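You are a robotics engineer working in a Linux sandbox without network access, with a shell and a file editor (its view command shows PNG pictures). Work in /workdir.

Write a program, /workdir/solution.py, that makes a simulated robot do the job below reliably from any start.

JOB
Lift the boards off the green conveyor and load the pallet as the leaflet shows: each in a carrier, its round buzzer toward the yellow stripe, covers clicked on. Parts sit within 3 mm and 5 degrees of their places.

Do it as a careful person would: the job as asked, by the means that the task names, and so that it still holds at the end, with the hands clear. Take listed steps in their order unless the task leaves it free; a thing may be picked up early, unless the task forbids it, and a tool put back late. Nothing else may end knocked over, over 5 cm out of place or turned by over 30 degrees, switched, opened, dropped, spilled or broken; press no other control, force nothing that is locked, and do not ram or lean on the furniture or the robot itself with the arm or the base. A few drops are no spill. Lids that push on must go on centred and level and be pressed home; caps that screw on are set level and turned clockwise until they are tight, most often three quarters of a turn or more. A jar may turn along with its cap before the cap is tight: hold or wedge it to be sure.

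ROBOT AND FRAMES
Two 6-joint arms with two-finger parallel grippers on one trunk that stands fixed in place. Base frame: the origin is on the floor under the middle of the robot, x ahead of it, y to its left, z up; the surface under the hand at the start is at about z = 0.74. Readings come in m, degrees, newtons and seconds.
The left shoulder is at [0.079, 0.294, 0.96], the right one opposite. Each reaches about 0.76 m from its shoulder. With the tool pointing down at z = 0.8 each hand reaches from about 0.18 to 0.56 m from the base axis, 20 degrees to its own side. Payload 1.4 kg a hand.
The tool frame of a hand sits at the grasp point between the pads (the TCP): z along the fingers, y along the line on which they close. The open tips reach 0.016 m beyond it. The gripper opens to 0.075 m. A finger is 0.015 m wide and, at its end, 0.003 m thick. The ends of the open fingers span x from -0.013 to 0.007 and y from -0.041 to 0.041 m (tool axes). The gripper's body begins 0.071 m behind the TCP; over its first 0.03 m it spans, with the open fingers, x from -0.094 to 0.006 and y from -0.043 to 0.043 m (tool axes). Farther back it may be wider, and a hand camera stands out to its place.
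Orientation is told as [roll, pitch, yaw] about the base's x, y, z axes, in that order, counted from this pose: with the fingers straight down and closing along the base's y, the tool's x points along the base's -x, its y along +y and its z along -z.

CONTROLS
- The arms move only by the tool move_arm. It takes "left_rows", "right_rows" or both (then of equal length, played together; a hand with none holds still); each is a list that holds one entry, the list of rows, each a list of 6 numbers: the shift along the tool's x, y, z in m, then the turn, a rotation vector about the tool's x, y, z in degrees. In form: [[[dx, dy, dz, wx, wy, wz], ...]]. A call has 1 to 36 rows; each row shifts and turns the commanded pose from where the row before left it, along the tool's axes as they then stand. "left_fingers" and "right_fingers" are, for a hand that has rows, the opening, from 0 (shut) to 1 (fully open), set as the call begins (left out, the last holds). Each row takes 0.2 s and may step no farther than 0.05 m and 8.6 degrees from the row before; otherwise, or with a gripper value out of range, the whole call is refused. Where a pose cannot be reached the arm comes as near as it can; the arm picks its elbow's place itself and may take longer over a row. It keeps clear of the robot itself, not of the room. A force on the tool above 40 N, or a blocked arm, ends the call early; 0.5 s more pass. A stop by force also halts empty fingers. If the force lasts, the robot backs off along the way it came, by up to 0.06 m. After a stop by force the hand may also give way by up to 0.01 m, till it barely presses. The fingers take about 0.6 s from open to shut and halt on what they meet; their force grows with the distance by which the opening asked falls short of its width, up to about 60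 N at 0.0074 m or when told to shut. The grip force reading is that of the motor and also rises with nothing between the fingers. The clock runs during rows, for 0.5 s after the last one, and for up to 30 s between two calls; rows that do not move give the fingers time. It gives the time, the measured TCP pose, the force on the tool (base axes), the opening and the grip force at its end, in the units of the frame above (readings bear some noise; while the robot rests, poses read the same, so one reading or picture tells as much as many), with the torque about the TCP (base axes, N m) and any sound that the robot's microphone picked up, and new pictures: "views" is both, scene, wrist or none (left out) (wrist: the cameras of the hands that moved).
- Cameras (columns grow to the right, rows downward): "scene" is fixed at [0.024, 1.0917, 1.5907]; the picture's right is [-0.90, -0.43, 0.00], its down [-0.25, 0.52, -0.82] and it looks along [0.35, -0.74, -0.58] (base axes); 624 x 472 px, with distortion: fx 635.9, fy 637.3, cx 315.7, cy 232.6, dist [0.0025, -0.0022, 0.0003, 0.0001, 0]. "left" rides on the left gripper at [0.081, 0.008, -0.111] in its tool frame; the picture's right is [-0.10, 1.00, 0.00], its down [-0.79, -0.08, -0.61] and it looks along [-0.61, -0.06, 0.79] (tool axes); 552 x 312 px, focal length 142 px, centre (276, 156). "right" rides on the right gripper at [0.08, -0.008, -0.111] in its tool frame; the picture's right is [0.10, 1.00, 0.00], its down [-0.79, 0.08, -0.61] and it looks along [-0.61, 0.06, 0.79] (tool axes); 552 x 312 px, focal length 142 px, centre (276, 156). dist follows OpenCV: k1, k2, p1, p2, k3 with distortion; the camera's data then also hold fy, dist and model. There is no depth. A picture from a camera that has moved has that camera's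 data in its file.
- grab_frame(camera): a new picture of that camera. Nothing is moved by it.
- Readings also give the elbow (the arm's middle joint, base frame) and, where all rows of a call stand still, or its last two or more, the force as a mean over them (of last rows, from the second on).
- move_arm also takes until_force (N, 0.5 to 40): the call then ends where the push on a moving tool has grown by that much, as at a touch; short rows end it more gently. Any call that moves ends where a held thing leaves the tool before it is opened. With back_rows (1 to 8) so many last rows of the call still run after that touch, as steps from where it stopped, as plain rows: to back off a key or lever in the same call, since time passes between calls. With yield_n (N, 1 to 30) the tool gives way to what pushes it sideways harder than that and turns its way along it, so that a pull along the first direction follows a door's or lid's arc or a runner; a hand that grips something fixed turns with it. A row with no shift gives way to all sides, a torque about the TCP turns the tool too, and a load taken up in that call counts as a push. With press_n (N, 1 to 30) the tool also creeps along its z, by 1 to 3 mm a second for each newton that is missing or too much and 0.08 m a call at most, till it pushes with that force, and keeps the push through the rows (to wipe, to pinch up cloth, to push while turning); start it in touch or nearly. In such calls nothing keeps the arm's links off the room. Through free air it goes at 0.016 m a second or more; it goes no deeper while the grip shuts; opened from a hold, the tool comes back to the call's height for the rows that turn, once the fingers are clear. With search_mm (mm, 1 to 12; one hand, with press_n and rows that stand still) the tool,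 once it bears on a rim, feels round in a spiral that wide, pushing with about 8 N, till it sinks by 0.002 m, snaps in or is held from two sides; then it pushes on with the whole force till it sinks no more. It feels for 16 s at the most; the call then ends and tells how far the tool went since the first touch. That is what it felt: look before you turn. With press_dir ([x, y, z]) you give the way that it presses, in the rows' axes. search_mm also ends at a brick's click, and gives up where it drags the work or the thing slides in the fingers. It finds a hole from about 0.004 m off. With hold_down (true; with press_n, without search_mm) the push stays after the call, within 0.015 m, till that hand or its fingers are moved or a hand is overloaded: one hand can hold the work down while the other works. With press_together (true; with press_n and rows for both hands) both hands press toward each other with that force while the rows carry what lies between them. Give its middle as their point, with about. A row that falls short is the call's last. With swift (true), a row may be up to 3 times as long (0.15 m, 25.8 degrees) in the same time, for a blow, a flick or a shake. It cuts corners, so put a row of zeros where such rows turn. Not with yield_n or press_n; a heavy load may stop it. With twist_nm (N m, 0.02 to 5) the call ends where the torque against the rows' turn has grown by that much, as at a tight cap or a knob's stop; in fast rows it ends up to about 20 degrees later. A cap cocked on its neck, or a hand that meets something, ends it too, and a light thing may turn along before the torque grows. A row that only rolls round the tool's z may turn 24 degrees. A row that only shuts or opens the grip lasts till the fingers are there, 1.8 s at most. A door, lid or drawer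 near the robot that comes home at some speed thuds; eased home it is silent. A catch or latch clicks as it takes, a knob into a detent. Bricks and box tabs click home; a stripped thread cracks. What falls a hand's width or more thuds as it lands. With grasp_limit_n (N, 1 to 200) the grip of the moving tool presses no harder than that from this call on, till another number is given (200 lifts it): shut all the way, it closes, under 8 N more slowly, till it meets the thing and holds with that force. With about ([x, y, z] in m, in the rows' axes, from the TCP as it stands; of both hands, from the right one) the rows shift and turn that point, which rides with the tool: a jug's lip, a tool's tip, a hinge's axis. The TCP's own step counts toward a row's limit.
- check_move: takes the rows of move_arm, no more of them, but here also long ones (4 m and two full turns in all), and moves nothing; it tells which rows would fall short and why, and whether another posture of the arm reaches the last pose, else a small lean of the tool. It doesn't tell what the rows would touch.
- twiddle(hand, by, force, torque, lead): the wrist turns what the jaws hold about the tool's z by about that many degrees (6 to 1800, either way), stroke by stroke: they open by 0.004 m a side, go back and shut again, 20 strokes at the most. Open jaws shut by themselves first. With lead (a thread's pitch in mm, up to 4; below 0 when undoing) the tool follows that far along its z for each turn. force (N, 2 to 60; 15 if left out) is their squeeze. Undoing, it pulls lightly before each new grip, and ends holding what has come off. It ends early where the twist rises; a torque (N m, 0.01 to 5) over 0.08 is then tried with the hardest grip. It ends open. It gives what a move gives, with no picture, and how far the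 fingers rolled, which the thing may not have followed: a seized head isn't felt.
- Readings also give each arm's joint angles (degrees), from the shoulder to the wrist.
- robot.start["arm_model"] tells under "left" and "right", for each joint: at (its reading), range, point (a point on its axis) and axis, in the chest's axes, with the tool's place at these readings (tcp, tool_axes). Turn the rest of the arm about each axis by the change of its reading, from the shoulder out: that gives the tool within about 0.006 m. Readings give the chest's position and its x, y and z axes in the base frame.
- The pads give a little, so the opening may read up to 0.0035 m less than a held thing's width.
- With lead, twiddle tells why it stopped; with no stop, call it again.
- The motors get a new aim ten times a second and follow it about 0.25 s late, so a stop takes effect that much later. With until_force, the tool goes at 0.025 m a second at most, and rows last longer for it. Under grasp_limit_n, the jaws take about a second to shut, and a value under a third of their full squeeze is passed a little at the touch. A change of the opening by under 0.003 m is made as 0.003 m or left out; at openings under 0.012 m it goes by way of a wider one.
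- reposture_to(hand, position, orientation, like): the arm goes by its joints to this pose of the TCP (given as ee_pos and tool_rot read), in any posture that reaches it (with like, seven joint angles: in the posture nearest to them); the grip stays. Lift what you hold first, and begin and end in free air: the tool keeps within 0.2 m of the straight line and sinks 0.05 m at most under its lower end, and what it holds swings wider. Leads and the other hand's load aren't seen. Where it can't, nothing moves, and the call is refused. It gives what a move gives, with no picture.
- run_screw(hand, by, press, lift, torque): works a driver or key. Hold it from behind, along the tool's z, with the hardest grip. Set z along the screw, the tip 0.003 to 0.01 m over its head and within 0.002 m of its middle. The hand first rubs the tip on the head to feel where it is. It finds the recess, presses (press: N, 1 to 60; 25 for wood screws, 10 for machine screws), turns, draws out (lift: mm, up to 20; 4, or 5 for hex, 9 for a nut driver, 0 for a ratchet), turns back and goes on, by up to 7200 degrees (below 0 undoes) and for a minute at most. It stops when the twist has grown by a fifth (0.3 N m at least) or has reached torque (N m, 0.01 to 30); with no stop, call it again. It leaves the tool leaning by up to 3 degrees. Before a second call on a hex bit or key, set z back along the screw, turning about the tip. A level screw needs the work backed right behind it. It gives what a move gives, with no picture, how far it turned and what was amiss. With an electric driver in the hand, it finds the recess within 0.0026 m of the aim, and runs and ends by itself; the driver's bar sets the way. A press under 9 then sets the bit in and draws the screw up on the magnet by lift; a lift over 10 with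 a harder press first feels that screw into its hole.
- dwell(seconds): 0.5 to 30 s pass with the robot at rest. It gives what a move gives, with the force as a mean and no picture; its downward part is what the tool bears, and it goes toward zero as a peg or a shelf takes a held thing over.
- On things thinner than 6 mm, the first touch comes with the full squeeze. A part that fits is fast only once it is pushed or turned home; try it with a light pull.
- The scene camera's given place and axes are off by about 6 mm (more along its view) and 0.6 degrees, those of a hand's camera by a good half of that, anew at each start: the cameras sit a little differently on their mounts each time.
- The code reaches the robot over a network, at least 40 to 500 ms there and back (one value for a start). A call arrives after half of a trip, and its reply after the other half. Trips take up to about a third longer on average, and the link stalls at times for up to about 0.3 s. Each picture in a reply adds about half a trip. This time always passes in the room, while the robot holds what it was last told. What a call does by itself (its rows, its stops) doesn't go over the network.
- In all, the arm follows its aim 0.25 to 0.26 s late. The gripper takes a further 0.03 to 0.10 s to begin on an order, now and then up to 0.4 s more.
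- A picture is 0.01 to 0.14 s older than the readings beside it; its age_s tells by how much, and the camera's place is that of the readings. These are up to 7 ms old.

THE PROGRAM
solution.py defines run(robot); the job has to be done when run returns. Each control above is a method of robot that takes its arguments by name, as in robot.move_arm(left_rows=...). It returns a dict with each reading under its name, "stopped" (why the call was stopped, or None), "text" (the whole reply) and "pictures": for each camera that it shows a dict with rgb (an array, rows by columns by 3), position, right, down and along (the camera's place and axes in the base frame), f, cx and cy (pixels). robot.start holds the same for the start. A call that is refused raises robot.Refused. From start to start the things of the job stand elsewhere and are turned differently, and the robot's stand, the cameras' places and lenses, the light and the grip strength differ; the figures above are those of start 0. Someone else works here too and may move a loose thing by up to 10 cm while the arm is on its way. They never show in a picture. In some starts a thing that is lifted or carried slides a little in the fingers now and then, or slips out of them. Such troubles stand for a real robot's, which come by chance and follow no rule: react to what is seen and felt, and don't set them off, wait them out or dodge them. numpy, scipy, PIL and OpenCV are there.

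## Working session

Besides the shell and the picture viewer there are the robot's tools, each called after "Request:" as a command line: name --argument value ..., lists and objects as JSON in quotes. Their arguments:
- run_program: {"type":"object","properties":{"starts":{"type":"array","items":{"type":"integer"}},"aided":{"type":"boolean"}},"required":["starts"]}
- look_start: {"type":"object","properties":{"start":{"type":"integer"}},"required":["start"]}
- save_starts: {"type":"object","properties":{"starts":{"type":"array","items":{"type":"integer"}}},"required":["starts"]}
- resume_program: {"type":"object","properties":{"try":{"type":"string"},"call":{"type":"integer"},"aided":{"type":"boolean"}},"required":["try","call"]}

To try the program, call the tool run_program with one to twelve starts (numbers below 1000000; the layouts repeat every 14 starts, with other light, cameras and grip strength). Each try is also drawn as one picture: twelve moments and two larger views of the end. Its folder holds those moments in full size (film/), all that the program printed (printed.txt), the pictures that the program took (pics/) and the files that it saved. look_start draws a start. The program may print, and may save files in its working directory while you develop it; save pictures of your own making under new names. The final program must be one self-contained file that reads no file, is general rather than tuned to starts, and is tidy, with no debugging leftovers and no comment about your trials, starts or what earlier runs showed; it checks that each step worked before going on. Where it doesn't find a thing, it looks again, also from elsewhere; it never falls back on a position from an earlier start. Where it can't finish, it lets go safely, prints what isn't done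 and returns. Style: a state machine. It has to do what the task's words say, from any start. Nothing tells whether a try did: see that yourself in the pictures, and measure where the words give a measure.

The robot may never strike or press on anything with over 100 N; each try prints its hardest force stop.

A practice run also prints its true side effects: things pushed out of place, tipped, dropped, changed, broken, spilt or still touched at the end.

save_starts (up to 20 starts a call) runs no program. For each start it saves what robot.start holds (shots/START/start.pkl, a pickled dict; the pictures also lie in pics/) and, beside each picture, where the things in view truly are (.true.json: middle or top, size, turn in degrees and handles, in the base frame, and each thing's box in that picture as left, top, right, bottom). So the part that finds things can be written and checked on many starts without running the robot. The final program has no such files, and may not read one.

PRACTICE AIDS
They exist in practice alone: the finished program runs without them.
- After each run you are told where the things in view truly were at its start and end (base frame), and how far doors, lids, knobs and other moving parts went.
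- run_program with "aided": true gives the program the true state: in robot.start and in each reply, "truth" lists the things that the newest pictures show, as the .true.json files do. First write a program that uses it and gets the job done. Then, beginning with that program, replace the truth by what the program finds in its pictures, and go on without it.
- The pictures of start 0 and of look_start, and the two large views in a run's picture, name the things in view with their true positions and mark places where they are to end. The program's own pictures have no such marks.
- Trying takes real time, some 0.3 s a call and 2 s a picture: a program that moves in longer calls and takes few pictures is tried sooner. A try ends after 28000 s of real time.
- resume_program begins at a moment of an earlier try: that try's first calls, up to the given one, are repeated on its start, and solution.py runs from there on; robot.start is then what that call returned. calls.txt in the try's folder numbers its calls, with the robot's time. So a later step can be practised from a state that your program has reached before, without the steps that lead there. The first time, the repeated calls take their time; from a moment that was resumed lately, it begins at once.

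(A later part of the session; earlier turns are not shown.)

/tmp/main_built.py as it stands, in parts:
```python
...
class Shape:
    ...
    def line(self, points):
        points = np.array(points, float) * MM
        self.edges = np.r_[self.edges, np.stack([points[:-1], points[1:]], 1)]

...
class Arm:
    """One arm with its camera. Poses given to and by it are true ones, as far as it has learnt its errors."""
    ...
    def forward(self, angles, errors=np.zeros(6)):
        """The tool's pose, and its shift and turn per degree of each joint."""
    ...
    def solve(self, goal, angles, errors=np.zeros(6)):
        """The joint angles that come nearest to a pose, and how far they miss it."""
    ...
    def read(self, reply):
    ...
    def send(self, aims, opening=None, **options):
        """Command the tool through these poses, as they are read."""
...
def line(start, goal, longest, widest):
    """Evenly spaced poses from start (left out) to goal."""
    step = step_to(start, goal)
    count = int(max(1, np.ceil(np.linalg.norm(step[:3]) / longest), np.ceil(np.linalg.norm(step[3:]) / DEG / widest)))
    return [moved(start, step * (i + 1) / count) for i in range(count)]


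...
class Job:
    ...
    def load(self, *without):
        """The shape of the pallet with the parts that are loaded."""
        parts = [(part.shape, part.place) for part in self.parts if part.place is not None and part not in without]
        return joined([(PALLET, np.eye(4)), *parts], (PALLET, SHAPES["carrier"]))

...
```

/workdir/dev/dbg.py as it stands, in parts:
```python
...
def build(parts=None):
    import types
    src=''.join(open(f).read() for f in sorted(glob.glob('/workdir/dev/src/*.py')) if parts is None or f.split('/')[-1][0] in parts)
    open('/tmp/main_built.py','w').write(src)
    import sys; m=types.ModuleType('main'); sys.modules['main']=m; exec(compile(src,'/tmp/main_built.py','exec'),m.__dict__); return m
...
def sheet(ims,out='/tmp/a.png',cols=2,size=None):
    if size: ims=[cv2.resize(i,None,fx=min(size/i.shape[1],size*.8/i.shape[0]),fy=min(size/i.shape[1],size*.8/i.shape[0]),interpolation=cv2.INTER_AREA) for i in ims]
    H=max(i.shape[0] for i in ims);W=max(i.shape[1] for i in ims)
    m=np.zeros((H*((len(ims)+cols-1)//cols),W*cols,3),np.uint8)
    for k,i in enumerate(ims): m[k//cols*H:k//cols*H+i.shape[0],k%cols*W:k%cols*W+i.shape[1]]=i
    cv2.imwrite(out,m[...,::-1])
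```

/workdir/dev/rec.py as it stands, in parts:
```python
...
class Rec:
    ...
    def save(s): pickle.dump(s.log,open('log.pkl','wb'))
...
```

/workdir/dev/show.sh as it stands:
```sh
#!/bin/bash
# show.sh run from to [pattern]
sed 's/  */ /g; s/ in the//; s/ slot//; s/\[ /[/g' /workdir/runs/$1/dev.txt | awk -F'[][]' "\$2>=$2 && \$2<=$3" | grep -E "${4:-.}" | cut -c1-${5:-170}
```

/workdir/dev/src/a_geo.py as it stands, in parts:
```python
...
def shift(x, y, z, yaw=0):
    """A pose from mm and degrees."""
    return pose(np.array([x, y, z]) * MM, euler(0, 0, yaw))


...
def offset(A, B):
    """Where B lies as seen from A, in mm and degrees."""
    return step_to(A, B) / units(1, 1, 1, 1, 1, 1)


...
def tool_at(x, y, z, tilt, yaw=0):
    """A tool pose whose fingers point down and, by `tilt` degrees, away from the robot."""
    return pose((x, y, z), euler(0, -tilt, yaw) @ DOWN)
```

View /workdir/runs/017_start1/film.png

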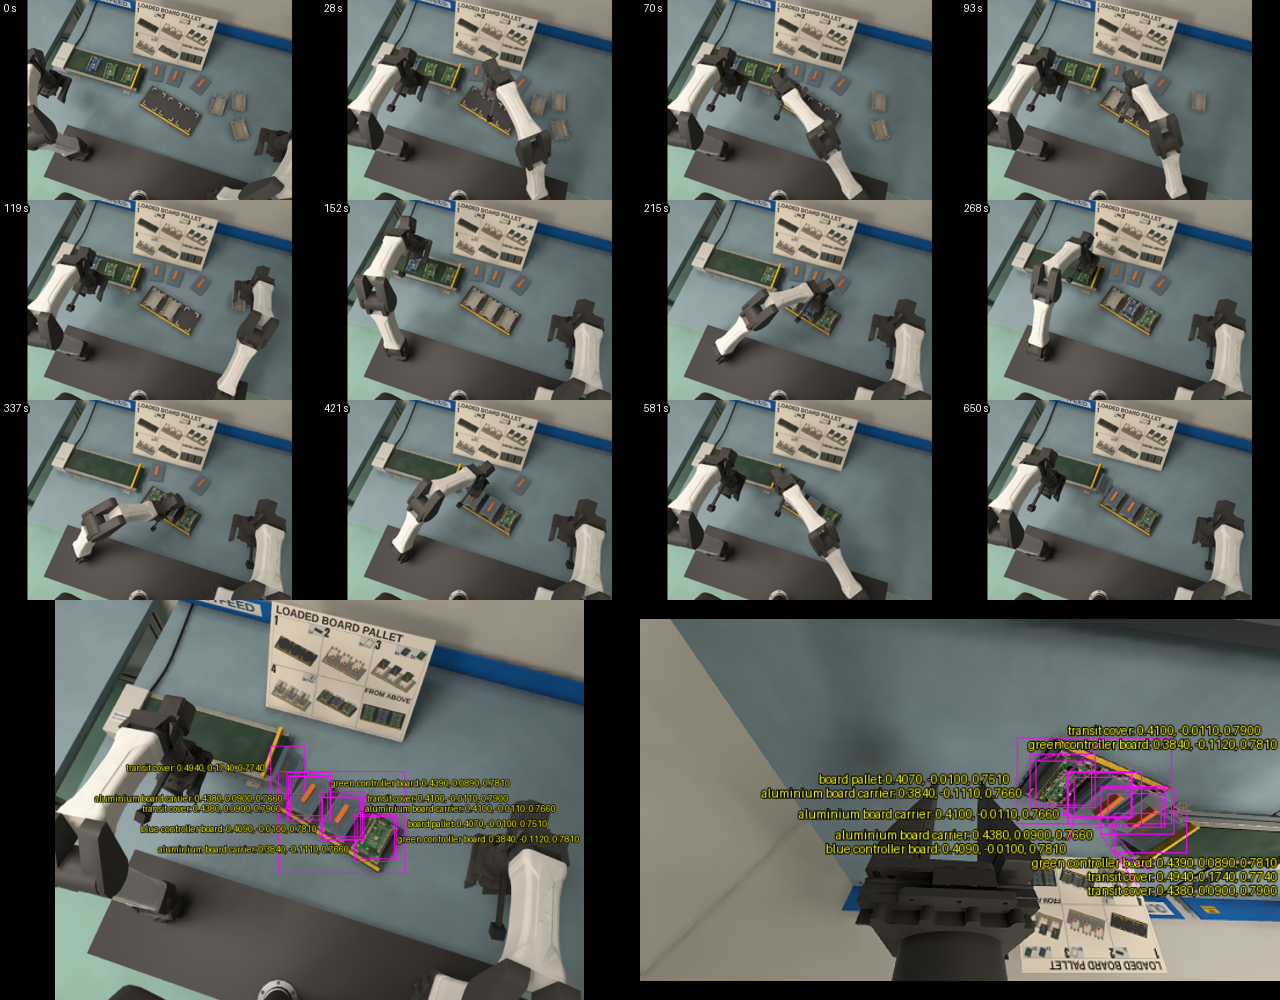

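```bash
cd /workdir/dev; ./show.sh 017_start1 139 181 "bar|down|above|opening|miss|to |CHECKED|plan|carrier " 125 | sed 's/(\[.*//' ; echo; ./show.sh 017_start1 288 308 "" 150 | grep -v "judge\|colour" | sed 's/(\[.*//'
```

```text
[139] carrier 0.85 [-0.45 0.04 -0.05]
[139] CHECKED blue board middle [-1.54 -0.18 0.08 -0.86 0.47 0.13] 1.55 [] 
[141] plan left {'left': 6, 'right': inf} [511.86 263.89 797.69 -0.13 0.18 -2.88] 
[143] bar 23 [2.76 1.65 4.46]
[148] plan left {'left': 6, 'right': inf} [514.92 277.18 797. 0.06 -0.04 -2.79] 
[150] bar 20 [2.26 1.2 3.58]
[155] plan left {'left': 6, 'right': inf} [514.9 283.38 797.63 -0.05 -0.07 -5.24] 
[157] bar 23 [0.7 1.01 3.63]
[159] above [-1.12 2.41 13.56 0.16 -0.14 0.78]
[161] above [-0.95 2.33 9.52 0.17 0.1 0.23]
[163] above [-0.58 1.74 7.46 0.08 0.15 -0.05]
[164] down [0.91 -0.15 1.2 0.02 0.04 -0.11]
[165] opening 0.0526
[169] carrier 0.78 [-0.34 -0.2 0.14]
[169] miss [0.57 1.09 70. -0.08 0.5 0.26] [-2.8 1.5 -0.9] 
[170] to 15.2 [-1.45 0.96 -1.9 0.12 0.28 0.1 ] [0.32 1.09 0.28 -0.61 0.45 0.04]
[171] carrier 0.71 [0.08 -0.01 -0.09]
[171] miss [-2.01 1.27 12.89 -0.01 0. 0.34] [0.7 1.1 0.7] 
[172] to 7.2 [2.75 -0.26 1.42 -0.25 -0.76 0.1 ] [0.38 1.5 -1.35 0.07 0.43 -0.73]
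[173] carrier 0.7 [-0.08 0.23 0.24]
[173] miss [2.53 0.03 8.54 -0.08 -0.62 -0.14] [-2. 1.7 0.1] 
[174] to 7.0 [-0.92 0.27 -0.1 0.02 0.33 -0.15] [0.37 1.18 -0.99 0.44 0.19 0.37]
[175] carrier 0.69 [0.05 0.06 0.06]
[175] miss [-0.95 0.79 7. 0.11 0.2 -0.01] [-3.2 2.2 -0.3] 
[176] to -2.5 [-2.01 -0.42 3.45 0.02 0.55 -0.1 ] [0.29 1.39 0.95 -1.62 -0.05 0.46]
[177] carrier 0.85 [-0.11 -0.03 0.23]
[177] miss [-1.72 0.32 1.21 0.26 1.22 -0.4 ] [-0.4 -0.1 4.4] 
[181] carrier 0.82 [-0.26 -0.97 -0.4 ]
[181] CHECKED green board left [-1.98 -1.13 1.07 -0.72 1.53 -0.07] 1.51 [] 

[288] pallet 0.79 [0.05 0.1 0.05 -0.02 0.04 -0.01]
[288] above [0.49 0.87 15.07 1.58 0.18 0.02]
[289] down [2.1 -0.42 0.6 -0. -0.25 -0.18]
[290] opening 0.0129
[291] pallet 0.79 [0.8 1.71 0.32 -0.12 -0. 0.25]
[291] held 0.6 [-2.45 -0.35 -0.15 0.18 0.94 0.81]
[291] CARRY cover left
[291] SET_DOWN cover left
[293] reply STOP stopped in row 8 (left hand): the force on the tool passed its limit at 40 N (the readings are from after the stop); the commanded po
[294] reply STOP stopped in row 10 (left hand): the arm was blocked; the commanded pose is now the measured one
[296] CHOOSE cover left
[296] APPROACH green board left
[296] plan left {'left': 6, 'right': np.float64(29.234767966966174)} [437.61 88.33 774.48 -0.03 0.01 -14.78] 
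[298] pallet 0.8 [0.11 0.46 -0.44 0.19 -0.2 -0.08]
[298] GRASP green board left
[300] pallet 0.8 [-0.03 -0.23 0.14 -0.2 0.04 0.1 ]
[300] above [1.46 -1.07 23.96 1.09 -0.62 -0.96]
[301] down [-0.31 13.1 11.3 2.17 0.02 0.69]
[302] down [-0.34 18.3 3.69 3.07 0.13 1.08]
[303] down [-0.5 18.23 3.21 3.27 0.12 1. ]
[304] reply STOP stopped in row 1 (left hand): the held thing left the tool; the commanded pose is now the measured one
[304] opening 0.0279
[307] APPROACH green board left
[307] plan left {'left': 6, 'right': np.float64(29.38455641264632)} [438.56 89.02 773.33 -0.48 -0.36 -14.85] 
```

```bash
cd /workdir/dev; ./show.sh 017_start3 168 183 "miss|to |CHECKED|carrier " 125 | sed 's/(\[.*//'; echo; ./show.sh 017_start4 98 160 "miss|to |CHECKED|carrier " 125 | sed 's/(\[.*//'; python3 -c "
import pickle,numpy as np
from dbg import *
L=pickle.load(open('/workdir/runs/017_start1/log.pkl','rb'))
for i in range(290,297):
    n,k,r=L[i]; print(i,n,r.get('left_ee_pos'),r.get('left_tool_rot'),r.get('left_force'),r.get('left_gripper_width'))
"
```

```text
[168] to 15.2 [-0.65 0.33 -2.68 0.39 0.39 0.16] [0.22 0.81 0.88 -0.7 0.33 0.43]
[169] carrier 0.56 [-0.16 0.15 -0.06]
[169] miss [-0.45 0.18 13.52 0.16 0.51 0.2 ] [-0.1 -0.3 1.2] 
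[170] to 7.2 [-0.03 0.65 -1.39 0.2 0.02 0.08] [0.25 0.93 0.66 -0.46 0.41 -0.31]
[171] carrier 0.65 [-0.05 0.18 -0.14]
[171] miss [-0.32 0.6 6.12 0.16 -0.15 0.29] [-0.1 0.5 0.3] 
[172] to -2.5 [-1.34 0.58 3.68 0.01 -0.01 -0.04] [0.11 1.68 0.45 -0.94 -0.54 -0.65]
[173] carrier 0.78 [-0.3 0.15 0.06]
[173] miss [-1.13 0.8 1.8 0.12 -0.1 -0.34] [-0.8 -0.3 4. ] 
[174] to 11.2 [1.2 -0.73 1.93 0. 0.03 -0.12] [-0.07 -1.79 -0.79 0.5 -0.5 0.65]
[175] carrier 0.71 [-0.25 0.36 0. ]
[175] miss [0.47 -1.12 13.12 0.11 0.5 -0.25] [-0.4 1. -1.4] 
[176] to 7.2 [-0.04 0.14 0.69 -0.12 -0.11 0.17] [-0.05 -1.49 0.52 -0.44 0.39 0.46]
[177] carrier 0.7 [-0.14 0.16 0.03]
[177] miss [-0.59 -0.45 8.13 -0.22 -0.15 0.01] [2.1 -0.2 -1.6] 
[178] to -2.5 [-1.17 0.92 3.21 -0.08 -0.08 0.2 ] [-0.09 1.76 0.17 -0.68 0.49 0.03]
[179] carrier 0.75 [-0.38 0.08 0.08]
[179] miss [-1.23 0.25 1.7 -0.24 0.22 -0.05] [-2. 1. 4.2] 
[183] carrier 0.89 [-0.6 0.06 -0.04]
[183] CHECKED green board left [-2.22 0.66 0.45 -0.47 1.87 0.04] 1.46 [] 

[100] carrier 0.83 [-0.29 0.03 0.09]
[100] miss [7.26 5.29 69.58 0.16 0.25 0.45] [-2.7 4.7 -0.7] 
[101] to 15.2 [1.45 0.11 0.29 0.09 0.02 0.08] [0.44 0.53 1.63 -1.33 0.59 0.47]
[102] carrier 0.72 [-0.27 -0.1 0.04]
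[102] miss [1.31 0.3 15.22 0.17 -0.01 0.29] [-0.1 0. 0.9] 
[103] to 7.2 [-1.04 0.9 -3.3 0.18 -0.07 -0.02] [0.31 0.77 0.23 -0.37 -0.51 -0.33]
[104] carrier 0.73 [0.09 0.02 0.06]
[104] miss [-1.6 0.88 3.85 0.27 -0.1 0.01] [-0.1 -0.9 -0.4] 
[105] to 4.7 [0.21 0.38 1.27 -0.04 0.1 0.17] [-0.01 0.78 -0.28 -0.05 -0.54 -0.71]
[106] carrier 0.79 [-0.2 -0.02 0.01]
[106] miss [-1.41 -1.26 6.64 -0.1 0.02 -0.03] [-2.2 3.2 -0.8] 
[107] to 5.1 [1.45 -1.29 2.49 -0.05 -0.13 -0.23] [-0.17 0.57 0.84 -1.22 -0.25 -0.36]
[108] carrier 0.75 [-0.18 0.01 0.06]
[108] miss [0.21 -2.11 7.68 -0.14 -0.12 -0.53] [-2.3 3.7 -0.4] 
[109] to -2.5 [0.5 -1.89 5.63 -0.38 -0.26 -0.13] [-0.24 1.16 1.08 -1.09 0.47 0.53]
[110] carrier 0.76 [0.09 0.01 0.11]
[110] miss [0.1 -2.08 3.22 -0.43 -0.28 -0.26] [-0.4 0.8 2. ] 
[111] to 11.2 [0.56 -0.51 -3.57 -0.1 0.01 0.13] [-0.15 -2.05 -0.43 0.6 0.64 0.35]
[112] carrier 0.8 [-0.17 -0.05 0.07]
[112] miss [-0.81 -0.55 6.34 -0.05 0.11 0.05] [0.6 -1.1 -1.3] 
[113] to -2.5 [-0.49 -0.79 4.09 -0.17 -0.05 0.05] [-0.24 0.98 1.02 -1.22 0.65 -0.34]
[114] carrier 0.76 [0.19 -0.04 0.1 ]
[114] miss [-0.61 -1.05 3.25 -0.28 0.07 0.11] [-0.8 -0.7 2. ] 
[115] to 11.2 [-1.63 2.28 -5.41 0.51 0.61 0.22] [-0.1 -2.48 -0.28 0. 0.72 -0.72]
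[116] carrier 0.74 [-0.34 -0.02 0.1 ]
[116] miss [-2.42 2.28 4.02 0.39 0.63 -0.03] [0.3 -1.6 -2. ] 
[117] to 4.7 [-0.36 0.99 -0.03 0.16 0.2 0.05] [0.01 -1.7 -0.2 -1.17 0.73 -0.64]
[118] carrier 0.71 [-0. 0.06 0.16]
[118] miss [-1.03 0.89 5.11 0.22 0.09 -0.05] [0.4 0.1 -0.8] 
[119] to -2.5 [1.68 -1.56 5.02 -0.38 -0.46 -0.23] [-0.11 1.02 0.88 -0.84 0.37 -0.23]
[120] carrier 0.73 [0.17 -0.01 0.09]
[120] miss [1.63 -2.08 3.33 -0.55 -0.5 -0.16] [0.1 -0.7 2.6] 
[124] carrier 0.83 [0. 0.07 -0.03]
[124] CHECKED green board right [2.02 0.36 0.77 -0.05 -2.01 -0.59] 1.46 [] 
[135] carrier 0.81 [-0.4 0.25 -0.06]
[135] miss [0.95 -0.1 74.16 0.27 0.05 0.11] [-1.8 -0.7 -0.8] 
[136] to 15.2 [-0.46 0.33 0.53 -0.31 0.2 0.13] [0.15 0.81 1.58 -1.4 0.47 0.49]
[137] carrier 0.57 [-0.18 0.18 0.07]
[137] miss [0.24 -1.62 15.61 -0.38 0.24 -0.04] [0.6 -0.1 -0.1] 
[138] to 7.2 [-1.17 -0.59 -0.73 -0.03 0.25 -0.23] [0.27 0.87 1.22 -1.2 -0.31 0.31]
[139] carrier 0.61 [-0.01 0.19 -0.11]
[139] miss [-0.73 -1.65 6.09 -0.19 -0.01 -0.21] [-0.2 -1.2 0.6] 
[140] to 4.7 [3.28 2.47 1.03 0.25 -0.51 0.06] [0.15 0.73 0.04 -1. -0.44 -0.31]
[141] carrier 0.68 [-0.2 0.1 -0.02]
[141] miss [3.23 2.53 5.15 0.1 -0.42 -0.03] [-1.9 -1. 0.5] 
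[142] to 4.7 [0.13 -0.84 -0.65 -0.19 0.18 -0.17] [-0.11 -1.81 1.59 -1.03 -0.51 -0.86]
[143] carrier 0.72 [-0.24 0.11 -0.06]
[146] carrier 0.74 [-0.26 0.28 -0.04]
[146] miss [-1.84 0.02 71.36 -0.08 0.22 0.04] [-1.4 -0.4 -1.8] 
[147] to 15.2 [-2.68 -0.79 0.02 -0.13 0.42 0.28] [-0.31 0.92 1.18 -1.4 -0.15 -0.54]
[148] carrier 0.59 [0.02 0.04 -0.06]
[148] miss [-2.85 -0.81 15.97 -0.12 0.14 0.39] [0.1 1.1 1.4] 
[149] to 7.2 [-1.54 0.15 -0.26 0.05 0.03 0.15] [-0.39 1.06 0.87 -1.05 -0.17 0.47]
[150] carrier 0.6 [-0.08 0.35 0.1 ]
[150] miss [-1.39 -0.53 6.53 -0.02 -0.08 -0.08] [0.1 0.2 0.9] 
[151] to 5.0 [2.47 1.34 0.82 0.13 -0.23 -0.05] [-0.33 0.77 -0.01 -1.05 -0.41 -0.18]
[152] carrier 0.61 [-0.16 0.14 0.03]
[152] miss [2.3 1.51 5.38 0.16 -0.16 0.12] [-2.8 -0.5 0.3] 
[153] to 4.7 [0.21 0.06 -0.83 0.04 0.09 0.02] [-0.29 -1.77 1.23 -1.1 -0.03 0.34]
[154] carrier 0.72 [-0.16 0.07 -0.15]
[154] miss [-0.81 -0.4 2.53 -0.05 0.22 0.1 ] [2.7 0.6 -0.6] 
[155] to -2.5 [-0.47 -0.28 0.9 0.09 0.07 -0.2 ] [-0.2 1.02 1.1 -1.24 0.32 0.31]
[156] carrier 0.77 [-0.21 0.15 -0.15]
[156] miss [-0.17 0.11 0.03 0.12 -0.18 -0.15] [0.1 0.3 2.3] 
[160] carrier 0.87 [-0.44 -0.31 0.05]
[160] CHECKED green board right [0.24 0.17 -1.84 0.18 0.13 0.23] 1.44 [] 
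290 move_arm [0.4362, 0.0922, 0.8141] [-0.8, -4.9, -15.8] [1.3, -0.6, 3.4] 0.0129
291 grab_frame None None None None
292 move_arm [0.4348, 0.0931, 0.8653] [-0.9, -5.0, -15.9] [0.4, 0.4, -2.0] 0.0129
293 move_arm [0.5039, 0.1309, 0.8099] [-4.2, 4.9, 3.4] [3.6, 0.0, 5.0] 0.0148
294 move_arm [0.499, 0.1319, 0.8038] [-6.0, 8.0, 6.3] [1.0, 0.8, 6.0] 0.0139
295 move_arm [0.5019, 0.1313, 0.8067] [-6.5, 7.1, 6.3] [1.4, 0.7, 4.3] 0.0365
296 move_arm [0.5021, 0.1332, 0.8128] [-5.8, 6.7, 6.4] [0.8, 0.3, -0.1] 0.0365
```

```bash
cd /workdir/dev; cp ../solution.py wrapper.py; cat > ../solution.py <<'EOF'
import sys; sys.path.insert(0,'/workdir/dev')
from rec import *
def run(robot):
    m=build(); robot=Rec(robot); m.P=robot.p
    arm=m.Arm(robot,'left'); out=[]
    for tool in (m.tool_at(0.42,-0.1,0.83,20,-5),):
        arm.go(m.shift(0,0,60)@tool); arm.go(tool,rest=2)
        aim=arm.solve(arm.aim,arm.angles)[0]
        for j,step,n in ((0,.06,16),(1,.2,22),(2,.15,20),(3,.12,18),(4,.12,18)):
            for k,d in enumerate([1]*n+[-1]*(n+4)+[1]*4):
                aim=aim.copy(); aim[j]+=d*step
                arm.send([arm.forward(aim)[0]])
                out.append((j,aim,arm.angles.copy()))
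    pickle.dump(out,open('stair.pkl','wb'))
EOF
```

```text
(no output)
```

Request:
run_program --starts '[4]' --aided true

```text
start 4: the program ran to its end; ended at 185 s after 230 calls; force stops 0; side effects: none; picture: runs/018_start4/film.png
truly, at the start (base frame, m): board pallet middle [0.413, -0.017, 0.751], turned -93.0 degrees; aluminium board carrier middle [0.535, -0.24, 0.753], turned -94.0 degrees; aluminium board carrier middle [0.541, -0.344, 0.753], turned -91.0 degrees; aluminium board carrier middle [0.433, -0.464, 0.753], turned -94.0 degrees; green controller board middle [0.521, 0.369, 0.805], turned -80.0 degrees; blue controller board middle [0.517, 0.493, 0.805], turned -105.0 degrees; green controller board middle [0.511, 0.28, 0.805], turned -91.0 degrees; transit cover middle [0.59, 0.092, 0.758], turned -80.0 degrees; transit cover middle [0.6, -0.013, 0.758], turned -92.0 degrees; transit cover middle [0.568, -0.113, 0.758], turned -83.0 degrees
truly, at the end (base frame, m): board pallet middle [0.413, -0.017, 0.751], turned -93.0 degrees; aluminium board carrier middle [0.535, -0.24, 0.753], turned -94.0 degrees; aluminium board carrier middle [0.541, -0.344, 0.753], turned -91.0 degrees; aluminium board carrier middle [0.433, -0.464, 0.753], turned -94.0 degrees; green controller board middle [0.521, 0.369, 0.805], turned -80.0 degrees; blue controller board middle [0.517, 0.493, 0.805], turned -105.0 degrees; green controller board middle [0.511, 0.28, 0.805], turned -91.0 degrees; transit cover middle [0.59, 0.092, 0.758], turned -80.0 degrees; transit cover middle [0.6, -0.013, 0.758], turned -92.0 degrees; transit cover middle [0.568, -0.113, 0.758], turned -83.0 degrees; leaflet middle [0.816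, 0.021, 0.873], turned -101.0 degrees
```

```bash
cd /workdir/dev; cat > plot.py <<'EOF'
import numpy as np, cv2
def plot(series,size=(420,300),title='',dots=False,lim=None):
    im=np.full((size[1],size[0],3),255,np.uint8); A=np.vstack([np.c_[x,y] for x,y in series]); lo,hi=(A.min(0),A.max(0)) if lim is None else map(np.array,lim); 
    f=lambda x,y:(int(40+(x-lo[0])/(hi[0]-lo[0]+1e-9)*(size[0]-50)),int(size[1]-20-(y-lo[1])/(hi[1]-lo[1]+1e-9)*(size[1]-40)))
    for t in np.linspace(0,1,5):
        v=lo+(hi-lo)*t; cv2.line(im,f(lo[0],v[1]),f(hi[0],v[1]),(225,)*3); cv2.line(im,f(v[0],lo[1]),f(v[0],hi[1]),(225,)*3)
        cv2.putText(im,f'{v[1]:.2f}',(0,f(0,v[1])[1]),0,.35,(0,0,0)); cv2.putText(im,f'{v[0]:.2f}',(f(v[0],0)[0]-22,size[1]-5),0,.35,(0,0,0))
    for k,(x,y) in enumerate(series):
        c=[(220,0,0),(0,0,220),(0,150,0),(200,120,0),(150,0,150),(0,150,150)][k%6]; P=[f(a,b) for a,b in zip(x,y)]
        for p in P: cv2.circle(im,p,2 if not dots else 1,c,-1)
        if not dots:
            for a,b in zip(P,P[1:]): cv2.line(im,a,b,c)
    cv2.putText(im,title,(45,12),0,.45,(0,0,0)); return im
EOF
python3 -c "
from dbg import *; from plot import plot
D=pickle.load(open('/workdir/runs/018_start4/stair.pkl','rb')); ims=[]
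for j in range(5):
    a=np.array([d[1][j] for d in D if d[0]==j]); q=np.array([d[2][j] for d in D if d[0]==j])
    ims.append(plot([(a-q[0],q-q[0])],title=f'joint {j}: angle vs aim'))
    print(j,(a-q).round(2))
sheet(ims,cols=3)
"
```

```text
0 [ 0.34  0.31  0.29  0.36  0.27  0.24  0.31  0.36  0.4   0.44  0.49  0.35  0.4   0.32  0.38  0.37  0.29  0.21  0.2   0.12  0.14  0.11  0.13  0.08  0.05 -0.01  0.   -0.05 -0.1  -0.1  -0.13 -0.18 -0.16
 -0.16 -0.21 -0.26 -0.19 -0.13 -0.09 -0.03]
1 [-1.14 -0.78 -0.53 -0.46 -0.22  0.01  0.26  0.42  0.38  0.72  0.85  1.01  1.24  1.39  1.57  1.71  1.07  1.34  1.48  0.69  0.91  1.14  0.6   0.37  0.2  -0.09 -0.35 -0.19 -0.37 -0.63 -0.74 -1.11 -1.48
 -1.55 -1.81 -2.08 -1.95 -2.15 -1.77 -2.12 -2.27 -2.13 -2.42 -2.22 -2.08 -1.86 -1.94 -2.2  -1.98 -1.64 -1.34 -1.01]
2 [-1.82 -1.64 -1.07 -0.32 -1.21 -0.78 -0.61 -0.71 -0.57 -0.43 -0.45 -0.19 -0.04 -0.15  0.09 -0.55 -1.64 -1.67 -1.56 -1.47 -1.51 -0.88 -0.9  -0.94 -1.57 -1.75 -1.34 -0.41 -0.59 -0.77 -0.5   0.   -0.34
 -0.32 -0.15 -0.49  0.59  1.07  1.06  1.03  1.07  0.61  0.39  0.31 -0.01 -0.75 -0.29 -0.13]
3 [ 0.53  0.68  0.73  0.86  1.22  1.03  0.79  0.93  0.99  1.12  1.07  0.79  0.75  0.85  0.83  0.58  0.68  0.9   0.67  0.63  0.19 -0.14 -0.26 -0.46 -0.62 -0.55  0.34  0.03 -0.11 -0.28 -0.12 -0.33 -0.45
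 -0.71 -0.64 -0.59 -0.81 -0.99 -0.34  0.18  0.3   0.69  0.76  0.85]
4 [ 0.29  0.42  0.54  0.65  0.78  0.9   0.67  0.72  0.76  0.95  0.72  0.76  0.52  0.49  0.6   0.74  0.85  0.7   0.52  0.39  0.27  0.24  0.1  -0.01 -0.13 -0.25 -0.39 -0.43 -0.55 -0.4  -0.52 -0.64 -0.55
 -0.51 -0.7  -0.53 -0.68 -0.66 -0.63 -0.76 -0.63 -0.5  -0.4  -0.26]
```

View /tmp/a.png

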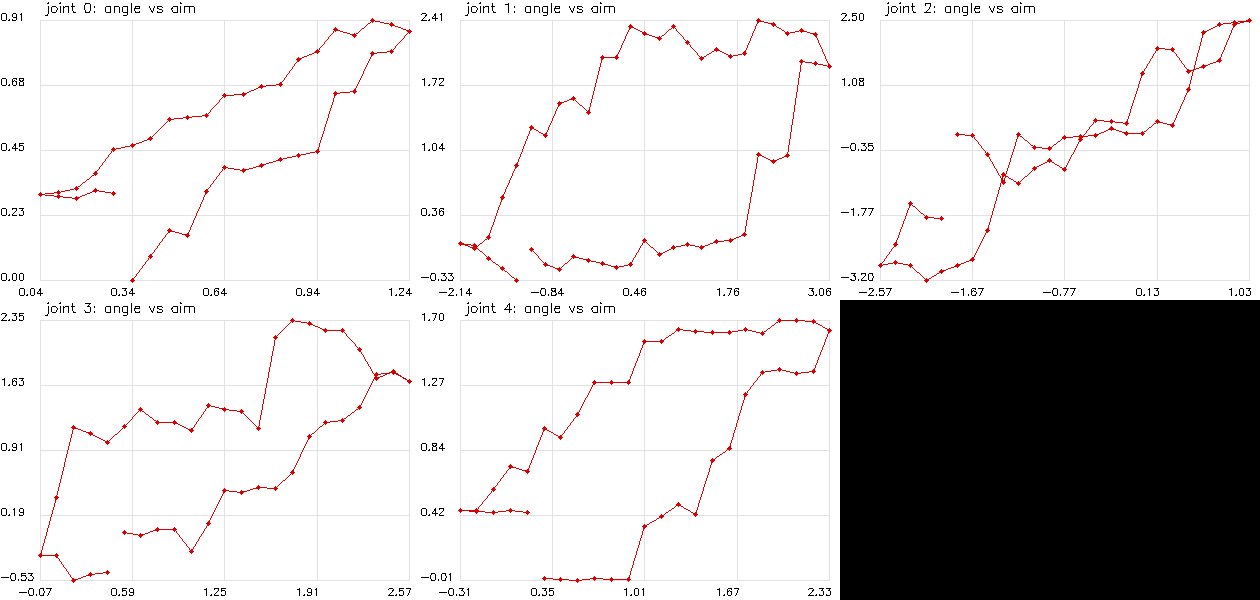

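```bash
cd /workdir/dev; ls ../runs/018_start4; head -5 ../runs/018_start4/calls.txt | cut -c1-200; python3 -c "
from dbg import *
D=pickle.load(open('/workdir/runs/018_start4/stair.pkl','rb'))
for d in [d for d in D if d[0]==2][:22]: print(d[1],d[2])
m=build('abcd')
L=pickle.load(open('/workdir/runs/017_start4/log.pkl','rb'))
class R: start=L[0][2]
arm=m.Arm(R,'left')
for n,k,r in L[100:124]:
    if n=='move_arm': arm.read(r); print(np.array(r['left_joint angles'])[m.JOINTS],arm.angles-np.array(r['left_joint angles'])[m.JOINTS])
"
```

```text
calls.txt
dev.txt
film
film.png
pics
printed.txt
solution.py
stair.pkl
1 3.2 s move_arm
2 5.0 s move_arm
3 5.8 s move_arm
4 6.6 s move_arm
5 7.3 s move_arm
[ 49.52  61.8   42.21  59.75 104.27  42.19] [ 49.49  62.63  44.03  58.79 104.03  42.24]
[ 49.52  61.8   42.36  59.75 104.27  42.19] [ 49.46  62.65  44.    58.8  104.02  42.22]
[ 49.52  61.8   42.51  59.75 104.27  42.19] [ 49.48  62.81  43.58  59.12 104.07  42.16]
[ 49.52  61.8   42.66  59.75 104.27  42.19] [ 49.48  62.69  42.98  59.38 104.03  42.23]
[ 49.52  61.8   42.81  59.75 104.27  42.19] [ 49.43  62.52  44.02  59.03 103.99  42.12]
[ 49.52  61.8   42.96  59.75 104.27  42.19] [ 49.48  62.66  43.74  59.25 104.08  42.19]
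[ 49.52  61.8   43.11  59.75 104.27  42.19] [ 49.48  62.66  43.72  59.27 104.08  42.19]
[ 49.52  61.8   43.26  59.75 104.27  42.19] [ 49.47  62.55  43.97  59.21 104.01  42.19]
[ 49.52  61.8   43.41  59.75 104.27  42.19] [ 49.44  62.63  43.98  59.25 104.01  42.2 ]
[ 49.52  61.8   43.56  59.75 104.27  42.19] [ 49.42  62.62  43.99  59.24 104.01  42.18]
[ 49.52  61.8   43.71  59.75 104.27  42.19] [ 49.51  62.55  44.17  59.48 104.07  42.16]
[ 49.52  61.8   43.86  59.75 104.27  42.19] [ 49.5   62.59  44.05  59.62 104.    42.16]
[ 49.52  61.8   44.01  59.75 104.27  42.19] [ 49.5   62.59  44.05  59.62 104.    42.16]
[ 49.52  61.8   44.16  59.75 104.27  42.19] [ 49.52  62.51  44.31  59.51 104.08  42.2 ]
[ 49.52  61.8   44.31  59.75 104.27  42.19] [ 49.51  62.54  44.22  59.58 104.07  42.19]
[ 49.52  61.8   44.46  59.75 104.27  42.19] [ 49.49  62.42  45.01  59.46 104.07  42.21]
[ 49.52  61.8   44.61  59.75 104.27  42.19] [ 49.45  62.57  46.25  59.11 104.    42.2 ]
[ 49.52  61.8   44.76  59.75 104.27  42.19] [ 49.46  62.47  46.43  58.96 104.07  42.2 ]
[ 49.52  61.8   44.91  59.75 104.27  42.19] [ 49.45  62.43  46.47  58.95 104.07  42.19]
[ 49.52  61.8   45.06  59.75 104.27  42.19] [ 49.45  62.4   46.53  58.92 104.07  42.18]
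[ 49.52  61.8   44.91  59.75 104.27  42.19] [ 49.45  62.46  46.42  58.97 104.07  42.18]
[ 49.52  61.8   44.76  59.75 104.27  42.19] [ 49.43  62.53  45.64  59.6  103.99  42.15]
[ 55.4  59.4  53.6  48.1 112.8  42.1] [-0.03 -0.04  0.08  0.06 -0.04  0.08]
[ 55.5  59.3  56.4  45.3 112.8  41.9] [ 0.08 -0.09  0.28 -0.14 -0.04  0.07]
[ 55.3  59.4  55.5  45.9 112.3  41.9] [0.06 0.   0.14 0.   0.06 0.09]
[ 55.1  59.6  55.   46.  112.3  41.4] [ 0.05 -0.    0.06  0.01 -0.04  0.04]
[ 55.2  59.6  56.2  44.7 112.4  41.9] [-0.02 -0.05  0.05 -0.01 -0.06 -0.05]
[ 55.1  59.5  55.2  46.2 112.4  42. ] [-0.    0.    0.02  0.08  0.    0.13]
[ 55.1  59.5  56.3  44.9 112.4  42.1] [ 0.04 -0.03  0.06 -0.02  0.   -0.04]
[ 55.1  59.4  55.7  46.4 112.5  42. ] [-0.03  0.1  -0.2   0.22 -0.03  0.05]
[ 55.1  59.4  55.6  46.  112.6  42. ] [ 0.01  0.01  0.08 -0.03  0.03 -0.01]
[ 55.1  59.5  56.5  44.2 112.6  41.8] [-0.01 -0.08 -0.   -0.01 -0.06 -0.07]
[ 55.1  59.5  56.8  43.8 112.6  41.8] [-0.01 -0.15  0.21 -0.05 -0.06 -0.07]
[ 55.   58.4  57.3  42.8 112.8  41.5] [-0.02 -0.13  0.31 -0.19 -0.01 -0.01]
[ 54.9  55.8  49.8  52.7 112.8  41.3] [-0.01 -0.06  0.1   0.03  0.02  0.07]
```

```bash
cd /workdir/dev; python3 -c "
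from dbg import *
D=pickle.load(open('/workdir/runs/018_start4/stair.pkl','rb'))
m=build('abcd')
L=pickle.load(open('/workdir/runs/017_start4/log.pkl','rb'))
class R: start=L[0][2]
arm=m.Arm(R,'left')
S=[d for d in D if d[0]==2]; T0=arm.forward(S[0][2])[0]; print((arm.forward(S[0][2])[1][:3]*1000).round(1))
for d in S[:30]:
    A,T=arm.forward(d[1])[0],arm.forward(d[2])[0]
    print((A[:3,3]-T0[:3,3])*1000,(T[:3,3]-T0[:3,3])*1000,m.offset(T0,T)[3:])
"; sed -n '80,90p' ../runs/018_start4/calls.txt
```

```text
[[-7.  -1.5 -2.9 -2.8  2.2 -0.1]
 [-6.2  1.8  3.4  3.2  1.9 -0.8]
 [-0.  -9.  -4.9 -0.5  0.2 -0. ]]
[ 4.04 -4.06 16.15] [0. 0. 0.] [0. 0. 0.]
[ 3.63 -3.57 15.4 ] [0.2 0.1 0. ] [ 0.  0. -0.]
[ 3.21 -3.09 14.64] [0.3 0.  0.5] [-0.07 -0.    0.09]
[ 2.8  -2.6  13.89] [ 1.4 -1.5  4.4] [ 0.27 -0.3  -0.09]
[ 2.38 -2.11 13.14] [-0.1  0.9  1. ] [-0.07  0.1   0.09]
[ 1.96 -1.62 12.39] [-0.3  0.7  1. ] [-0.17  0.1   0.09]
[ 1.54 -1.13 11.65] [-0.3  0.7  1.1] [-0.17  0.1   0.09]
[ 1.12 -0.63 10.9 ] [-0.7  1.1  0.9] [-0.17  0.2   0.1 ]
[ 0.7  -0.14 10.16] [-0.8  1.6  0.1] [-0.27  0.3   0.1 ]
[0.27 0.36 9.41] [-0.7  1.7  0.1] [-0.27  0.3   0.1 ]
[-0.15  0.86  8.67] [-2.2  2.5 -0.2] [-0.5   0.5   0.29]
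[-0.58  1.35  7.94] [-2.4  2.6 -0.1] [-0.5   0.6   0.29]
[-1.01  1.86  7.2 ] [-2.4  2.6 -0.1] [-0.5   0.6   0.29]
[-1.44  2.36  6.46] [-2.7  3.  -0.6] [-0.6   0.6   0.29]
[-1.87  2.86  5.73] [-2.6  3.  -0.4] [-0.6   0.6   0.29]
[-2.3   3.37  5.  ] [-4.3  5.2 -3.1] [-0.97  0.99  0.39]
[-2.73  3.87  4.27] [ -7.1   8.8 -10.2] [-1.6   1.79  0.6 ]
[-3.16  4.38  3.54] [ -7.    8.8 -10.1] [-1.6   1.69  0.6 ]
[-3.6   4.89  2.82] [ -7.    8.9 -10. ] [-1.6   1.69  0.6 ]
[-4.03  5.4   2.09] [ -7.   9. -10.] [-1.6   1.69  0.6 ]
[-3.6   4.89  2.82] [ -6.9   8.9 -10. ] [-1.6   1.69  0.6 ]
[-3.16  4.38  3.54] [-6.5  8.3 -7.2] [-1.5   1.69  0.6 ]
[-2.73  3.87  4.27] [-5.6  7.4 -5.4] [-1.33  1.39  0.5 ]
[-2.3   3.37  5.  ] [-5.5  7.3 -5.4] [-1.33  1.39  0.5 ]
[-1.87  2.86  5.73] [-5.8  7.2 -6.3] [-1.23  1.39  0.5 ]
[-1.44  2.36  6.46] [-5.5  6.7 -6.3] [-1.13  1.29  0.49]
[-1.01  1.86  7.2 ] [-5.2  6.1 -6.1] [-1.13  1.29  0.49]
[-0.58  1.35  7.94] [-2.1  3.1 -0.6] [-0.53  0.6   0.19]
[-0.15  0.86  8.67] [-2.6  3.5 -0.5] [-0.6   0.7   0.29]
[0.27 0.36 9.41] [-3.   3.2 -0.6] [-0.6   0.7   0.29]
80 66.8 s move_arm
81 67.6 s move_arm
82 68.4 s move_arm
83 69.1 s move_arm
84 69.9 s move_arm
85 70.7 s move_arm
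86 71.5 s move_arm
87 72.2 s move_arm
88 73.0 s move_arm
89 73.8 s move_arm
90 74.5 s move_arm
```

```bash
cd /workdir/dev; cat > ../solution.py <<'EOF'
import sys; sys.path.insert(0,'/workdir/dev')
from rec import *
def run(robot):
    m=build(); robot=Rec(robot); m.P=robot.p
    arm=m.Arm(robot,'left'); out=[]
    def rec(tag): out.append((tag,arm.solve(arm.aim,arm.angles)[0],arm.angles.copy(),arm.aim,arm.reading))
    for i,tool in enumerate((m.tool_at(0.42,-0.1,0.83,20,-5),m.tool_at(0.42,0.1,0.83,6,-5))):
        arm.go(m.shift(0,0,60)@tool); arm.go(tool,rest=2); rec(f'{i}zero')
        for k in range(12): arm.send([arm.aim]); rec(f'{i}zero')
        for k in range(12): arm.send([m.shift(0,0,.05*(-1)**k)@arm.aim]); rec(f'{i}tiny')
        for k in range(6): arm.read(robot.dwell(seconds=2)); rec(f'{i}dwell')
        for k in range(24): arm.send([m.shift(0,0,-.7)@arm.aim]); rec(f'{i}down')
        for k in range(12): arm.send([m.shift(0,0,-.7)@arm.aim]*4); rec(f'{i}down4')
    pickle.dump(out,open('stair.pkl','wb')); robot.save()
EOF
```

```text
(no output)
```

Request:
run_program --starts '[4]'

```text
start 4: the program ran to its end; ended at 148 s after 136 calls; force stops 0; side effects: none; picture: runs/019_start4/film.png
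truly, at the start (base frame, m): board pallet middle [0.413, -0.017, 0.751], turned -93.0 degrees; aluminium board carrier middle [0.535, -0.24, 0.753], turned -94.0 degrees; aluminium board carrier middle [0.541, -0.344, 0.753], turned -91.0 degrees; aluminium board carrier middle [0.433, -0.464, 0.753], turned -94.0 degrees; green controller board middle [0.521, 0.369, 0.805], turned -80.0 degrees; blue controller board middle [0.517, 0.493, 0.805], turned -105.0 degrees; green controller board middle [0.511, 0.28, 0.805], turned -91.0 degrees; transit cover middle [0.59, 0.092, 0.758], turned -80.0 degrees; transit cover middle [0.6, -0.013, 0.758], turned -92.0 degrees; transit cover middle [0.568, -0.113, 0.758], turned -83.0 degrees
truly, at the end (base frame, m): board pallet middle [0.413, -0.017, 0.751], turned -93.0 degrees; aluminium board carrier middle [0.535, -0.24, 0.753], turned -94.0 degrees; aluminium board carrier middle [0.541, -0.344, 0.753], turned -91.0 degrees; aluminium board carrier middle [0.433, -0.464, 0.753], turned -94.0 degrees; green controller board middle [0.521, 0.369, 0.805], turned -80.0 degrees; blue controller board middle [0.517, 0.493, 0.805], turned -105.0 degrees; green controller board middle [0.511, 0.28, 0.805], turned -91.0 degrees; transit cover middle [0.59, 0.092, 0.758], turned -80.0 degrees; transit cover middle [0.6, -0.013, 0.758], turned -92.0 degrees; transit cover middle [0.568, -0.113, 0.758], turned -83.0 degrees; leaflet middle [0.816, 0.021, 0.873], turned -101.0 degrees
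```

```bash
cd /workdir/dev; python3 -c "
from dbg import *; from plot import plot
D=pickle.load(open('/workdir/runs/019_start4/stair.pkl','rb')); ims=[]
for i in '01':
    S=[d for d in D if d[0][0]==i]; n=np.arange(len(S))
    ims.append(plot([(n,[(d[4][k,3]-S[0][4][k,3])*1000 for d in S]) for k in range(3)]+[(n,[(d[3][2,3]-S[0][4][2,3])*1000 for d in S])],size=(620,400),title='tip x y z, aim z; zero<13 tiny<25 dwell<31 down<55 down4'))
    ims.append(plot([(n,[(d[1]-d[2])[k] for d in S]) for k in range(5)],size=(620,400),title='leads j0 red,j1 blue,j2 green,j3 orange,j4 purple'))
sheet(ims,cols=2)
"
```

```text
(no output)
```

View /tmp/a.png

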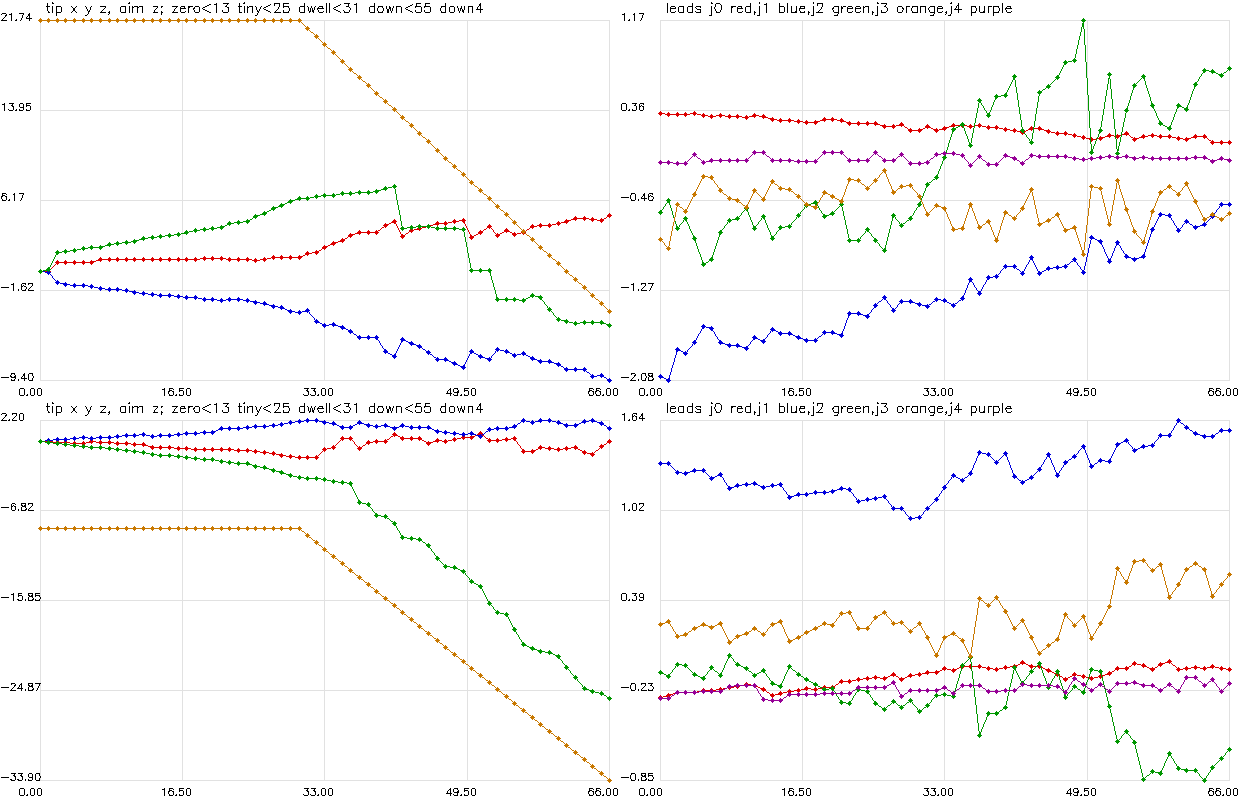

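```bash
cd /workdir/dev; cat > ../solution.py <<'EOF'
import sys; sys.path.insert(0,'/workdir/dev')
from rec import *
def run(robot):
    m=build(); robot=Rec(robot); m.P=robot.p
    arm=m.Arm(robot,'left'); out=[]
    tool=m.tool_at(0.42,-0.08,0.95,20,-5)
    arm.go(tool,rest=2)
    aim=arm.solve(arm.aim,arm.angles)[0]
    for j,step,n in ((2,.2,60),(1,.2,45),(3,.2,40)):
        for k,d in enumerate([1]*n+[-1]*n):
            aim=aim.copy(); aim[j]+=d*step
            arm.send([arm.forward(aim)[0]])
            out.append((j,aim,np.array(robot.log[-1][2]['left_joint angles'])[m.JOINTS],arm.angles.copy(),arm.force))
    pickle.dump(out,open('stair.pkl','wb')); robot.save()
EOF
```

```text
(no output)
```

Request:
run_program --starts '[4]' --aided true

```text
start 4: the program ran to its end; ended at 237 s after 291 calls; force stops 0; side effects: none; picture: runs/020_start4/film.png
truly, at the start (base frame, m): board pallet middle [0.413, -0.017, 0.751], turned -93.0 degrees; aluminium board carrier middle [0.535, -0.24, 0.753], turned -94.0 degrees; aluminium board carrier middle [0.541, -0.344, 0.753], turned -91.0 degrees; aluminium board carrier middle [0.433, -0.464, 0.753], turned -94.0 degrees; green controller board middle [0.521, 0.369, 0.805], turned -80.0 degrees; blue controller board middle [0.517, 0.493, 0.805], turned -105.0 degrees; green controller board middle [0.511, 0.28, 0.805], turned -91.0 degrees; transit cover middle [0.59, 0.092, 0.758], turned -80.0 degrees; transit cover middle [0.6, -0.013, 0.758], turned -92.0 degrees; transit cover middle [0.568, -0.113, 0.758], turned -83.0 degrees
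truly, at the end (base frame, m): board pallet middle [0.413, -0.017, 0.751], turned -93.0 degrees; aluminium board carrier middle [0.535, -0.24, 0.753], turned -94.0 degrees; aluminium board carrier middle [0.541, -0.344, 0.753], turned -91.0 degrees; aluminium board carrier middle [0.433, -0.464, 0.753], turned -94.0 degrees; green controller board middle [0.521, 0.369, 0.805], turned -80.0 degrees; blue controller board middle [0.517, 0.493, 0.805], turned -105.0 degrees; green controller board middle [0.511, 0.28, 0.805], turned -91.0 degrees; transit cover middle [0.59, 0.092, 0.758], turned -80.0 degrees; transit cover middle [0.6, -0.013, 0.758], turned -92.0 degrees; transit cover middle [0.568, -0.113, 0.758], turned -83.0 degrees; leaflet middle [0.816, 0.021, 0.873], turned -101.0 degrees
```

```bash
cd /workdir/dev; python3 -c "
from dbg import *; from plot import plot
D=pickle.load(open(sorted(glob.glob('/workdir/runs/*/stair.pkl'))[-1],'rb')); ims=[]
for j in (2,1,3):
    S=[d for d in D if d[0]==j]; a=np.array([d[1] for d in S]); q=np.array([d[2] for d in S]); h=len(S)//2; n=np.arange(len(S))
    ims.append(plot([(q[:h,j],(a-q)[:h,j]),(q[h:,j],(a-q)[h:,j])],size=(620,300),title=f'joint {j}: lead vs angle (red forward)'))
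    ims.append(plot([(n,q[:,k]-q[0,k]-(a[:,k]-a[0,k])) for k in (1,2,3)],size=(620,300),title='angle minus aim over calls: j1 red, j2 blue, j3 green'))
sheet(ims,cols=2)
"
```

```text
(no output)
```

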